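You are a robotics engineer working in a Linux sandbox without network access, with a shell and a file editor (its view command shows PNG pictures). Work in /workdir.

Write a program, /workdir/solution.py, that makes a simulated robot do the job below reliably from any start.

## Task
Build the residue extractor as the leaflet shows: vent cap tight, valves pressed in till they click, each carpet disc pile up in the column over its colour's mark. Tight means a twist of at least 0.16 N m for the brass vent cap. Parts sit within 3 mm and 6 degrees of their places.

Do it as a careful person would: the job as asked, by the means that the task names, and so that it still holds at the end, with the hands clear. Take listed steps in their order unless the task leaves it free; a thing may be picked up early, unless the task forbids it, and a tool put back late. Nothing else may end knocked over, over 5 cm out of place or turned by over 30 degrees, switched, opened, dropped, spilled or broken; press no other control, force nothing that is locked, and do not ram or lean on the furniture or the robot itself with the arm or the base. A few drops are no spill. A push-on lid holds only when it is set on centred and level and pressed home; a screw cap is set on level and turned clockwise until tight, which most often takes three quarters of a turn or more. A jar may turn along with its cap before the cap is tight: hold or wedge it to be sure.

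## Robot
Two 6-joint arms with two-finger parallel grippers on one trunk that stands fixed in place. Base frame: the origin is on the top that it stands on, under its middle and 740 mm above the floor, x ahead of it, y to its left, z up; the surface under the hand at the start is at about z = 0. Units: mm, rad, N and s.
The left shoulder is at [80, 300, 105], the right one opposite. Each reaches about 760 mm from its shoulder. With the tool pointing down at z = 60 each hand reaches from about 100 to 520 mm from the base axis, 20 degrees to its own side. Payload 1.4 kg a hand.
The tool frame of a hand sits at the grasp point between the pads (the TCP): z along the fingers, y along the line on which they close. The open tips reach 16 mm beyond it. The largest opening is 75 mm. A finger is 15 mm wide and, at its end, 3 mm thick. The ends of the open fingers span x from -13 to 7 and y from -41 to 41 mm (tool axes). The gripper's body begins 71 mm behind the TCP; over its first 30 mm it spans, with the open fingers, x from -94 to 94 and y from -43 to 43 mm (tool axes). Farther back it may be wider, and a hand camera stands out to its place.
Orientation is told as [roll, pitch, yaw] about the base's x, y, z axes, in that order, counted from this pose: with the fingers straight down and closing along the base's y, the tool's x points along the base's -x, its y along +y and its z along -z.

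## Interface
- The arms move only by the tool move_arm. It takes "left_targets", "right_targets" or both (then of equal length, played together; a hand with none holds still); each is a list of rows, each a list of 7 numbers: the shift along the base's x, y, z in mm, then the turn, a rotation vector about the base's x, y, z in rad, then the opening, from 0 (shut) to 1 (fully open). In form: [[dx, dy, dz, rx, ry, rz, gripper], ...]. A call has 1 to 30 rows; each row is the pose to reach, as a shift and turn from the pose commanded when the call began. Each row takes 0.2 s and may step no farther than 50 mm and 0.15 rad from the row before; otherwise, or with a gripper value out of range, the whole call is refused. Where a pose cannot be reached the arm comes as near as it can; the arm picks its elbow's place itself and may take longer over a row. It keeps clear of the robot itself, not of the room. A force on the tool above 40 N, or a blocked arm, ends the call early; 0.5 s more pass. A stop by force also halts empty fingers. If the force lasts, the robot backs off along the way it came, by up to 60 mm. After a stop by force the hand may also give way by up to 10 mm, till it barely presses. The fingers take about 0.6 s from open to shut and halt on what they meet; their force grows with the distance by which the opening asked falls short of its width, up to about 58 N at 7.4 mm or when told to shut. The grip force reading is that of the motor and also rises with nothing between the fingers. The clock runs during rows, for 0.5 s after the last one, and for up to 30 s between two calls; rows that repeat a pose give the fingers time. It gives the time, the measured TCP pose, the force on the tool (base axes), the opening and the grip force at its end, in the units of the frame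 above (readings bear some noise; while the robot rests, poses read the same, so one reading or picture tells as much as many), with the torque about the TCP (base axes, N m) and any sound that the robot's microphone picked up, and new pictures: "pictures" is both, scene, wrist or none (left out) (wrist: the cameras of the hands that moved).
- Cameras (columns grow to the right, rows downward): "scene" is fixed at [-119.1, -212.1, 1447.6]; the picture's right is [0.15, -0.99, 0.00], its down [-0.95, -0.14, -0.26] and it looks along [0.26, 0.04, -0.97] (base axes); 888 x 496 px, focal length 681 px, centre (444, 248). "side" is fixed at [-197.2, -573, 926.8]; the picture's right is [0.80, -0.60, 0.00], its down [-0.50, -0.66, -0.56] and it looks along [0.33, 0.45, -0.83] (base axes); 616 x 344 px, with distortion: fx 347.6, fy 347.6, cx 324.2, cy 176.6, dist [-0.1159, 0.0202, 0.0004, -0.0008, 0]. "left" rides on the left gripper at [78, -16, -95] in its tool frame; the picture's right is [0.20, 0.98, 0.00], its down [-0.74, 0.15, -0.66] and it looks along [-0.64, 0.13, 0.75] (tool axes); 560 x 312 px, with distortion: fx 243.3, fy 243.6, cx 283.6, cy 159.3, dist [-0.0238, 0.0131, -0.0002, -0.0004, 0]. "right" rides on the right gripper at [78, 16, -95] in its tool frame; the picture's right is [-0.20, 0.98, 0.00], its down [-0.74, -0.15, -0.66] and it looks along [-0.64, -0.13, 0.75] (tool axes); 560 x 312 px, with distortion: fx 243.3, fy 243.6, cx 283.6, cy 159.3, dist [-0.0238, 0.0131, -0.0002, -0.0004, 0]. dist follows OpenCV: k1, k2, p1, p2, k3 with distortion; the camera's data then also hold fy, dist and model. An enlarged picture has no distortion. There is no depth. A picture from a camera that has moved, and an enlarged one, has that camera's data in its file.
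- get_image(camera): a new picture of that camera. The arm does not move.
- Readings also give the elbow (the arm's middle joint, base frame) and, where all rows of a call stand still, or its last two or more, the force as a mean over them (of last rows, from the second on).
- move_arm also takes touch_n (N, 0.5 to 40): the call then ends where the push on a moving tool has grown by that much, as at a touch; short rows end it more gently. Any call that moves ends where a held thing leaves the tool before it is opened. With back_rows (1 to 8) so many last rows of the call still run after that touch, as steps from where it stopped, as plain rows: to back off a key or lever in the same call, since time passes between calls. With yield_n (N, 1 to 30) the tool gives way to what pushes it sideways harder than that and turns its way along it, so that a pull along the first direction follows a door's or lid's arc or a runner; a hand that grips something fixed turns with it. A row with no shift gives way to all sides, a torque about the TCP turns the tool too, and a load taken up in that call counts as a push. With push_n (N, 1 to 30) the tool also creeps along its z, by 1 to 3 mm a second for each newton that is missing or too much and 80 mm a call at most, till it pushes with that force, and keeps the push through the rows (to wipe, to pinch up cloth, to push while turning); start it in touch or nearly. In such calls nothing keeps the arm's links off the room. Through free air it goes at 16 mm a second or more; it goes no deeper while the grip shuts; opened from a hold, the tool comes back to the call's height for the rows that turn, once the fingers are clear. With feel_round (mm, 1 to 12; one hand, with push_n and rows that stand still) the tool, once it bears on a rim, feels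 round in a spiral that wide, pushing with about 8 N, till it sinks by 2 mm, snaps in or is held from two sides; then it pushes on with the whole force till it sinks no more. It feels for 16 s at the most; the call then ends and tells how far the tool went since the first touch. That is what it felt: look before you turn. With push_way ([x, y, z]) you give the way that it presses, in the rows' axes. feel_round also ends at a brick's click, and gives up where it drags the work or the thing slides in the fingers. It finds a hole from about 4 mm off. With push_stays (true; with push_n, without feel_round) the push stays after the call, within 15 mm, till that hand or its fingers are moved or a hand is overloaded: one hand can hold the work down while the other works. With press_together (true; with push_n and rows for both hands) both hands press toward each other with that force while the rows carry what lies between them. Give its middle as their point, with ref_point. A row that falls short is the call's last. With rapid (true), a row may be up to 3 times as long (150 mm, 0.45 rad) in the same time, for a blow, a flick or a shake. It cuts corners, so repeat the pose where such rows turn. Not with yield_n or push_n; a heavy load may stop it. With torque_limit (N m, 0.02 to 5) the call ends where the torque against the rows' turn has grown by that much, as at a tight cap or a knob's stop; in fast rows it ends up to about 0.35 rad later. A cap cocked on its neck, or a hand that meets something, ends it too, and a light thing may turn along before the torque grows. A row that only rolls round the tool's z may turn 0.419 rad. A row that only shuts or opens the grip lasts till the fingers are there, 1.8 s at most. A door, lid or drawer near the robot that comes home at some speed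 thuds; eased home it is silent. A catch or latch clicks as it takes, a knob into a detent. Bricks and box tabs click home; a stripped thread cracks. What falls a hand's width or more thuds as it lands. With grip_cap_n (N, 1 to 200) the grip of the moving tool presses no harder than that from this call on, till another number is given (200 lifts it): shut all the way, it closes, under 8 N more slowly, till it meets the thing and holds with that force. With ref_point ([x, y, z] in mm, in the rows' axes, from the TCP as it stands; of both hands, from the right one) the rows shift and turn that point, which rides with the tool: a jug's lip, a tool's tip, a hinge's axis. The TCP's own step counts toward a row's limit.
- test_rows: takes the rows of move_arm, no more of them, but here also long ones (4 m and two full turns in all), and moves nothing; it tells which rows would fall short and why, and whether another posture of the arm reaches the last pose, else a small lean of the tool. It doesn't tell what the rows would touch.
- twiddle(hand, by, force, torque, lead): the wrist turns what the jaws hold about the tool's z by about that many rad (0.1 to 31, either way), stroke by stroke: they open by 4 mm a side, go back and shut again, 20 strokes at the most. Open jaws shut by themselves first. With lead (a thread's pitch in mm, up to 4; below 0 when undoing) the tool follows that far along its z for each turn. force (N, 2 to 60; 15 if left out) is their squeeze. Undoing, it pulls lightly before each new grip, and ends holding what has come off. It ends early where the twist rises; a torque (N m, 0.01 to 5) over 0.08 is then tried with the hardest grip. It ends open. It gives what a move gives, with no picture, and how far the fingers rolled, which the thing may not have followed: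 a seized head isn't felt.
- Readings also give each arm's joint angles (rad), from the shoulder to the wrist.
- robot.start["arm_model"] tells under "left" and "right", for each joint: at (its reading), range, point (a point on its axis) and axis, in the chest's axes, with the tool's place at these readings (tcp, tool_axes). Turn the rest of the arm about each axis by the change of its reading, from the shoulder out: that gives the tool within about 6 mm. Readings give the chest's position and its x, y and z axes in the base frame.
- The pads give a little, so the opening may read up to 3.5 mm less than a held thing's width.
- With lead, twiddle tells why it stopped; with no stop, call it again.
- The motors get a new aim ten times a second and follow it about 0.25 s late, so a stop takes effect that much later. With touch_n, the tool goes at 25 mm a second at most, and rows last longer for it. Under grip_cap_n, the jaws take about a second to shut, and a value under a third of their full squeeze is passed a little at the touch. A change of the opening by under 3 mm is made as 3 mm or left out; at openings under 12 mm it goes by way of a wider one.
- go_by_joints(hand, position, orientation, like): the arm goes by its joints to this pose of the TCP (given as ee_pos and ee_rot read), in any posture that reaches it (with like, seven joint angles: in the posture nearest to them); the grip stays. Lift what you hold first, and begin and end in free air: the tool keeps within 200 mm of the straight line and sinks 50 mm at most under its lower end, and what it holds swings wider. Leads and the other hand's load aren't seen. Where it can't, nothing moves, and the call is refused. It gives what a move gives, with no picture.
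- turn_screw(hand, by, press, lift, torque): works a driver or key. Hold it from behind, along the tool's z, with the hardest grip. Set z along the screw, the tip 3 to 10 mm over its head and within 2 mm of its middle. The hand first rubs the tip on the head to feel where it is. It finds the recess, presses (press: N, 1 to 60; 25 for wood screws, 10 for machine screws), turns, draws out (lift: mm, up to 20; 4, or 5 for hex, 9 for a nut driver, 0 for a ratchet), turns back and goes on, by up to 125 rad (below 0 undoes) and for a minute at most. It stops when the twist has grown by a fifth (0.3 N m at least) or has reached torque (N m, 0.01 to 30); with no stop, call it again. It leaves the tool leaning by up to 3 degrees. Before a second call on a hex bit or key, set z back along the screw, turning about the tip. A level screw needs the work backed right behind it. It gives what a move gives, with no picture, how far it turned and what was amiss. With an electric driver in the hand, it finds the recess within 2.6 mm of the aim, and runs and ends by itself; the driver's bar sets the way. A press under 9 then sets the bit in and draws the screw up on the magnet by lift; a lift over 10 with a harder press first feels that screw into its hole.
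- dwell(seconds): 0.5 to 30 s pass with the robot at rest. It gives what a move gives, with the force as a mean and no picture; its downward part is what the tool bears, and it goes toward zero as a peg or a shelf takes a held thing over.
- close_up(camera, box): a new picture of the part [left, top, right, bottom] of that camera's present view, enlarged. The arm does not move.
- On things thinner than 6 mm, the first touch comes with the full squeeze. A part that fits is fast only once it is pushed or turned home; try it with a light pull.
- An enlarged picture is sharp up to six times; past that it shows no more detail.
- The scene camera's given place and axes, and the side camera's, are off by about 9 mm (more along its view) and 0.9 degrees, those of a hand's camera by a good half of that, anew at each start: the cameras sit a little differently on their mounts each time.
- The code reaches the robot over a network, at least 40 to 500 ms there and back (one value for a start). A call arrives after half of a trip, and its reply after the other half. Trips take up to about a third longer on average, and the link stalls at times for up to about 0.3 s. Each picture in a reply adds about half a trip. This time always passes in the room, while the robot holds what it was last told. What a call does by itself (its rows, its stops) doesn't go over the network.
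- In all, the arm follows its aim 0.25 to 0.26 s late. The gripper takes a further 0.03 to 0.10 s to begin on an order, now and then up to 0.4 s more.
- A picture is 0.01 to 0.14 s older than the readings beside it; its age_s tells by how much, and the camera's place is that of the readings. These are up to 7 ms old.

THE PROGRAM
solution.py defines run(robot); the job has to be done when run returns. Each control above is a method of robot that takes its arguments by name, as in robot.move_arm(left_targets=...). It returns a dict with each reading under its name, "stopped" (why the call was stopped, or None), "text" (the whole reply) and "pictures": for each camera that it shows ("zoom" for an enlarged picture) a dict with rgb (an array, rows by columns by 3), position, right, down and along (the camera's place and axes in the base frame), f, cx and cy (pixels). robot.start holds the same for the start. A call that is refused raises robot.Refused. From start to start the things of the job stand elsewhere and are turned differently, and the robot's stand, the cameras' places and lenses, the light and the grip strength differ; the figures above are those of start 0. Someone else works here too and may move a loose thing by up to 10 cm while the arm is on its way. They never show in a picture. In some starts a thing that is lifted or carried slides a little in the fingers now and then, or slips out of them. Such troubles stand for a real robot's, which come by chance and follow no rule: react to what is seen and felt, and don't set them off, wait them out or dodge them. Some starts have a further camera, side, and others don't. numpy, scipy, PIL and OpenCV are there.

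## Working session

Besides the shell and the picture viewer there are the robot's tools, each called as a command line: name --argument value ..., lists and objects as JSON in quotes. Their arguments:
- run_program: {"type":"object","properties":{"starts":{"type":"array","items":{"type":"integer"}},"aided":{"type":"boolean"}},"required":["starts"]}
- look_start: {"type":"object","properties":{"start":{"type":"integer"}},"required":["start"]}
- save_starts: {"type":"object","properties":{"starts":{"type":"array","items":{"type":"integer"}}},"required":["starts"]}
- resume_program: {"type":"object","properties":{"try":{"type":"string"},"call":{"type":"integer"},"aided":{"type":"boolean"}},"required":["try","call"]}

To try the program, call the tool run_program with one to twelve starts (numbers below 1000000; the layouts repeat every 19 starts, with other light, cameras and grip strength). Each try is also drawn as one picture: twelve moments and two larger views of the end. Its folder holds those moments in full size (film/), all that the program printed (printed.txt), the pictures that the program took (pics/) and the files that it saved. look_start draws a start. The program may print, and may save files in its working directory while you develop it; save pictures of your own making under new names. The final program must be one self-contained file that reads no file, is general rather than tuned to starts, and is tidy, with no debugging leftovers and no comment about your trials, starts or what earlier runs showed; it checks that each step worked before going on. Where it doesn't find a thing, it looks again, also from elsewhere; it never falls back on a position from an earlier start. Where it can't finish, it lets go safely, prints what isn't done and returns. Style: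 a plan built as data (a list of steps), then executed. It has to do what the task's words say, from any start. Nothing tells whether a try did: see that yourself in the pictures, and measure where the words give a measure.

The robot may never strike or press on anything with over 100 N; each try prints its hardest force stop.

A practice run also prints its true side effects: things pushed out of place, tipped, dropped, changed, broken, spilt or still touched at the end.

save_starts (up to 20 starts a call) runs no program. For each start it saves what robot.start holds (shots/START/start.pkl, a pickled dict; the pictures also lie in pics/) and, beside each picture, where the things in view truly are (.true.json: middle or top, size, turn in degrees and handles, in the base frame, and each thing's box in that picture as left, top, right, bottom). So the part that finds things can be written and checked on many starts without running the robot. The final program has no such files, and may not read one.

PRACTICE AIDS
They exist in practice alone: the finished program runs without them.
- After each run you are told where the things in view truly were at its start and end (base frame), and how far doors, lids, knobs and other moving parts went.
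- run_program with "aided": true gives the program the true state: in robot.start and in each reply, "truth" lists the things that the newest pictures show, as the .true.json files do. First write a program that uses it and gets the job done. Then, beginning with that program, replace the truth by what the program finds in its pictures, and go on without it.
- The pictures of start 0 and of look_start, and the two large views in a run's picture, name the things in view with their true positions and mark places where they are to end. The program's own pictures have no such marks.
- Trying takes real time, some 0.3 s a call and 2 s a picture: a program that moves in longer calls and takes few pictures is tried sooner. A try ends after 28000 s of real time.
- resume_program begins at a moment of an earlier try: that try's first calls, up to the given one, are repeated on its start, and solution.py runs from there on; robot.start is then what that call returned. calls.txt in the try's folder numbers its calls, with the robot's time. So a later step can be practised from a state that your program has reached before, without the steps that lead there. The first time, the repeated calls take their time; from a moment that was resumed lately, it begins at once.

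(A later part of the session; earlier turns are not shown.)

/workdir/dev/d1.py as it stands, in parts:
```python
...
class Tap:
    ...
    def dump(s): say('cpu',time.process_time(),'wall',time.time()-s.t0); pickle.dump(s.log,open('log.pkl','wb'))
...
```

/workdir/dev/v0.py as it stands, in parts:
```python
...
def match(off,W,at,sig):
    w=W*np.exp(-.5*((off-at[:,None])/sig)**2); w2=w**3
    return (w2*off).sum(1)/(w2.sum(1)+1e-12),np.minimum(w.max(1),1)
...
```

```bash
cd /workdir/dev; sed -n '/^class Solids/,/^def ball_solids/p' ../src/p2_shapes.py | head -90; sed -n '/^class View/,/^def sample/p' ../src/p4_vision.py; grep -n "JOINT_LOW *[=,]" ../src/*.py | head -3; cat > t155.py <<'E'
import glob,re,pickle
out=[]
for d in sorted(glob.glob('/workdir/runs/03[0-4]_*')):
    ns=[]; on=False
    for l in open(d+'/out.txt'):
        if '  enter ' in l and '-> True' in l: on=True
        if '=====' in l or '  insert ' in l: on='disc' in l and '=====' in l and False
        m=re.match(r'\[(\d+) .*(fit|NOFIT) (left|right) disc',l)
        if m and on: ns.append((int(m[1]),m[3]))
    out.append((d.split('/')[-1],ns))
pickle.dump(out,open('incup.pkl','wb')); print(sum(len(n) for _,n in out)); print([o for o in out if o[0] in('033_start311','033_start313')])
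E
python t155.py
```

```text
class Solids:
    """Convex solids, each as its faces' planes and a ball around it."""

    def __init__(self, planes, balls, opaque):
        self.planes, self.balls, self.opaque = planes, balls, opaque

    @staticmethod
    def hull(corners, opaque=True):
        corners = np.asarray(corners, float)
        normals = np.unique(ConvexHull(corners).equations[:, :3].round(4) + 0.0, axis=0)
        bevels = [unit(a + b) for a, b in itertools.combinations(normals, 2) if abs(a @ b) < 0.8]
        normals = np.vstack([normals, *bevels])[:FACES]
        planes = np.c_[normals, -(corners @ normals.T).max(0)]
        middle = (corners.min(0) + corners.max(0)) / 2
        ball = np.r_[middle, norm(corners - middle, axis=1).max()]
        return Solids(np.resize(planes, (1, FACES, 4)), ball[None], np.array([opaque]))

    @staticmethod
    def join(groups):
        empty = Solids(np.zeros((0, FACES, 4)), np.zeros((0, 4)), np.zeros(0, bool))
        fields = [(g.planes, g.balls, g.opaque) for g in [empty, *groups]]
        return Solids(*map(np.concatenate, zip(*fields)))

    def pick(self, mask):
        return Solids(self.planes[mask], self.balls[mask], self.opaque[mask])

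    def moved(self, pose):
        return Solids(self.planes @ inverse(pose), carry_balls(pose, self.balls), self.opaque)

    def grown(self, by):
        return Solids(self.planes - [0, 0, 0, by], self.balls + [0, 0, 0, by], self.opaque)

    def heights(self, points):
        """The height of each point over each face: faces x solids x points."""
        planes = self.planes.transpose(1, 0, 2).reshape(-1, 4).astype(np.float32)
        heights = planes[:, :3] @ points.T.astype(np.float32) + planes[:, 3:]
        return heights.reshape(FACES, -1, len(points))

    def clearance(self, balls, limit=40.0):
        """The least distance from a cluster of balls to the solids, up to a limit."""
        low = (balls[:, :3] - balls[:, 3:]).min(0)
        high = (balls[:, :3] + balls[:, 3:]).max(0)
        centres = self.balls[:, :3]
        near = norm(centres - np.clip(centres, low, high), axis=1) < self.balls[:, 3] + limit
        if not near.any():
            return limit
        return min(limit, float((self.pick(near).heights(balls[:, :3]).max(0) - balls[:, 3]).min()))

    def hide(self, points, eye):
        """Which of the points the opaque solids hide from the eye."""
        if not len(points):
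            return np.zeros(0, bool)
        middle = points.mean(0)
        reach, sight = norm(points - middle, axis=1).max(), eye - middle
        along = np.clip((self.balls[:, :3] - middle) @ sight / (sight @ sight), 0, 1)
        apart = norm(self.balls[:, :3] - middle - along[:, None] * sight, axis=1)
        near = self.pick(self.opaque & (apart < self.balls[:, 3] + reach * (1 - along)))
        if not len(near.balls):
            return np.zeros(len(points), bool)
        start = near.heights(points)
        fall = start - near.heights(eye[None]) + np.float32(1e-7)
        crossing = start / fall
        enter = np.where(fall > 0, crossing, 0).max(0)
        leave = np.where(fall < 0, crossing, 1).min(0)
        return (np.maximum(enter, 0) < np.minimum(leave, 1)).any(0)


NOTHING = Solids.join([])


class Shape:
    """A rigid thing: the edges and colours that show in pictures, and its solid bulk.
    A rough one is smooth only at scales coarser than its roughness, and is told by its colours."""

    def __init__(self, roughness=0.0):
        self.roughness = roughness
        self.curves, self.flanks, self.rims, self.patches = [], [], [], []
        self.pieces, self.corners = [], []

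    def line(self, *corners):
        for start, end in zip(corners, corners[1:]):
            points = spaced(start, end, EDGE_STEP)
            way = np.broadcast_to(unit(np.subtract(end, start)), points.shape)
            self.curves.append(np.c_[points - way * EDGE_STEP / 2, way])
        return self

    def rectangle(self, xs, ys, z):
        return self.line(*[(xs[i], ys[j], z) for i, j in ((0, 0), (1, 0), (1, 1), (0, 1), (0, 0))])

    def rings(self, *rings, at=(0, 0)):
class View:
    """An undistorted picture, and the node of the camera that took it."""

    def __init__(self, picture, camera):
        self.camera, self.focal = camera, float(picture["f"])
        self.centre = np.array([picture["cx"], picture["cy"]]) - 0.5
        image = np.ascontiguousarray(picture["rgb"][:, :, :3])
        self.size = np.array(image.shape[1::-1])
        if "dist" in picture:
            ideal = np.array([[self.focal, 0, self.centre[0]], [0, self.focal, self.centre[1]], [0, 0, 1]])
            real = ideal.copy()
            real[1, 1] = picture["fy"]
            maps = cv2.initUndistortRectifyMap(real, np.array(picture["dist"]), None, ideal,
                                               image.shape[1::-1], cv2.CV_32FC1)
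            image = cv2.remap(image, *maps, cv2.INTER_CUBIC, borderMode=cv2.BORDER_REPLICATE)
        self.image = image
        self.smooth = cv2.GaussianBlur(image.astype(np.float32), (0, 0), 0.8)
        self.levels = {}

    @property
    def eye(self):
        return self.camera.pose[:3, 3]

    @cached_property
    def flattened(self):
        """The view with its light and shade all but evened out, so that colours make the edges."""
        flat = copy(self)
        flat.smooth, flat.levels = self.smooth * (120 / (self.smooth.mean(2, keepdims=True) + 12)) ** 0.8, {}
        return flat

    def project(self, points):
        """Pixels and depths of points."""
        local = carry(inverse(self.camera.pose), points)
        return local[..., :2] / np.maximum(local[..., 2:], 5) * self.focal + self.centre, local[..., 2]

    def rays(self, pixels):
        flat = (np.asarray(pixels, float) - self.centre) / self.focal
        return np.concatenate([flat, np.ones_like(flat[..., :1])], -1) @ self.camera.pose[:3, :3].T

    def inside(self, pixels, border=3):
        return ((pixels > border) & (pixels < self.size - 1 - border)).all(-1)

    def scale(self, point):
        """Pixels per mm at a point."""
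        return self.focal / max(60.0, float(self.project(point)[1]))

    def level(self, shrink):
        """The picture shrunk by a whole factor: colours, edge directions, noise."""
        if shrink not in self.levels:
            small = self.smooth
            if shrink > 1:
                width, height = self.size // shrink
                small = cv2.resize(small[:height * shrink, :width * shrink], (width, height),
                                   interpolation=cv2.INTER_AREA)
                small = cv2.GaussianBlur(small, (0, 0), 0.6)
            gx, gy = (cv2.Sobel(small, -1, *order, scale=1 / 8) for order in ((1, 0), (0, 1)))
            xx, yy, xy = (cv2.transform(g, np.full((1, 3), 1 / 3)) for g in (gx * gx, gy * gy, gx * gy))
            noise = 0.6 + 1.6 * math.sqrt(np.percentile((xx + yy)[::4, ::4], 40))
            ways = np.dstack([xx - yy, 2 * xy]) / (xx + yy + noise ** 2)[..., None]
            self.levels[shrink] = small, cv2.GaussianBlur(ways, (0, 0), 0.8), noise
        return self.levels[shrink]

    def edge_peaks(self, pixels, normals, reach, shrink):
        """Offsets and weights of the edges met along each normal."""
        image, ways, noise = self.level(shrink)
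        half = math.ceil(reach / shrink) + 2
        steps = np.arange(-half, half + 1)
        places = ((pixels + 0.5) / shrink - 0.5)[:, None] + normals[:, None] * steps[:, None]
        along = normals[:, None, ::-1] * [-1.3, 1.3]
        profile = sum(sample(image, places + side * along) for side in (-1, 0, 1)) / 3
        slope = np.sqrt(((profile[:, 2:] - profile[:, :-2]) ** 2).mean(2)) / 2
        before, peak, after = slope[:, :-2], slope[:, 1:-1], slope[:, 2:]
        way = sample(ways, places[:, 2:-2])
        agreement = (way * doubled(normals)[:, None]).sum(2) / (norm(way, axis=2) + 1e-6)
        weights = ((peak >= before) & (peak > after)) * peak ** 2 / (peak ** 2 + noise ** 2)
        weights *= np.clip(2 * agreement - 1, 0, 1) * (0.8 + 0.12 * np.log1p(peak))
        fraction = np.clip(0.5 * (before - after) / (before - 2 * peak + after - 1e-6), -0.5, 0.5)
        return (steps[2:-2] + fraction) * shrink, weights


def sample(image, pixels):
../src/p1_geometry.py:114:JOINT_LOW = np.array([-2.583, -1.535, 0.035, -1.535, -1.535, -2.059])
../src/p1_geometry.py:173:        free = np.minimum(joints - JOINT_LOW, JOINT_HIGH - joints) > 0.005
../src/p1_geometry.py:183:    room = np.minimum(joints - JOINT_LOW, JOINT_HIGH - joints).min(axis=-1)
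323
[('033_start311', [(1524, 'right'), (1524, 'left'), (1584, 'right'), (1584, 'left'), (1694, 'right'), (1694, 'left'), (1700, 'right'), (1704, 'right'), (1802, 'right'), (1802, 'left')]), ('033_start313', [(1351, 'right'), (1351, 'left'), (1401, 'right'), (1401, 'left'), (1408, 'right'), (1412, 'right'), (1558, 'right'), (1558, 'left'), (1608, 'right'), (1608, 'left')])]
```

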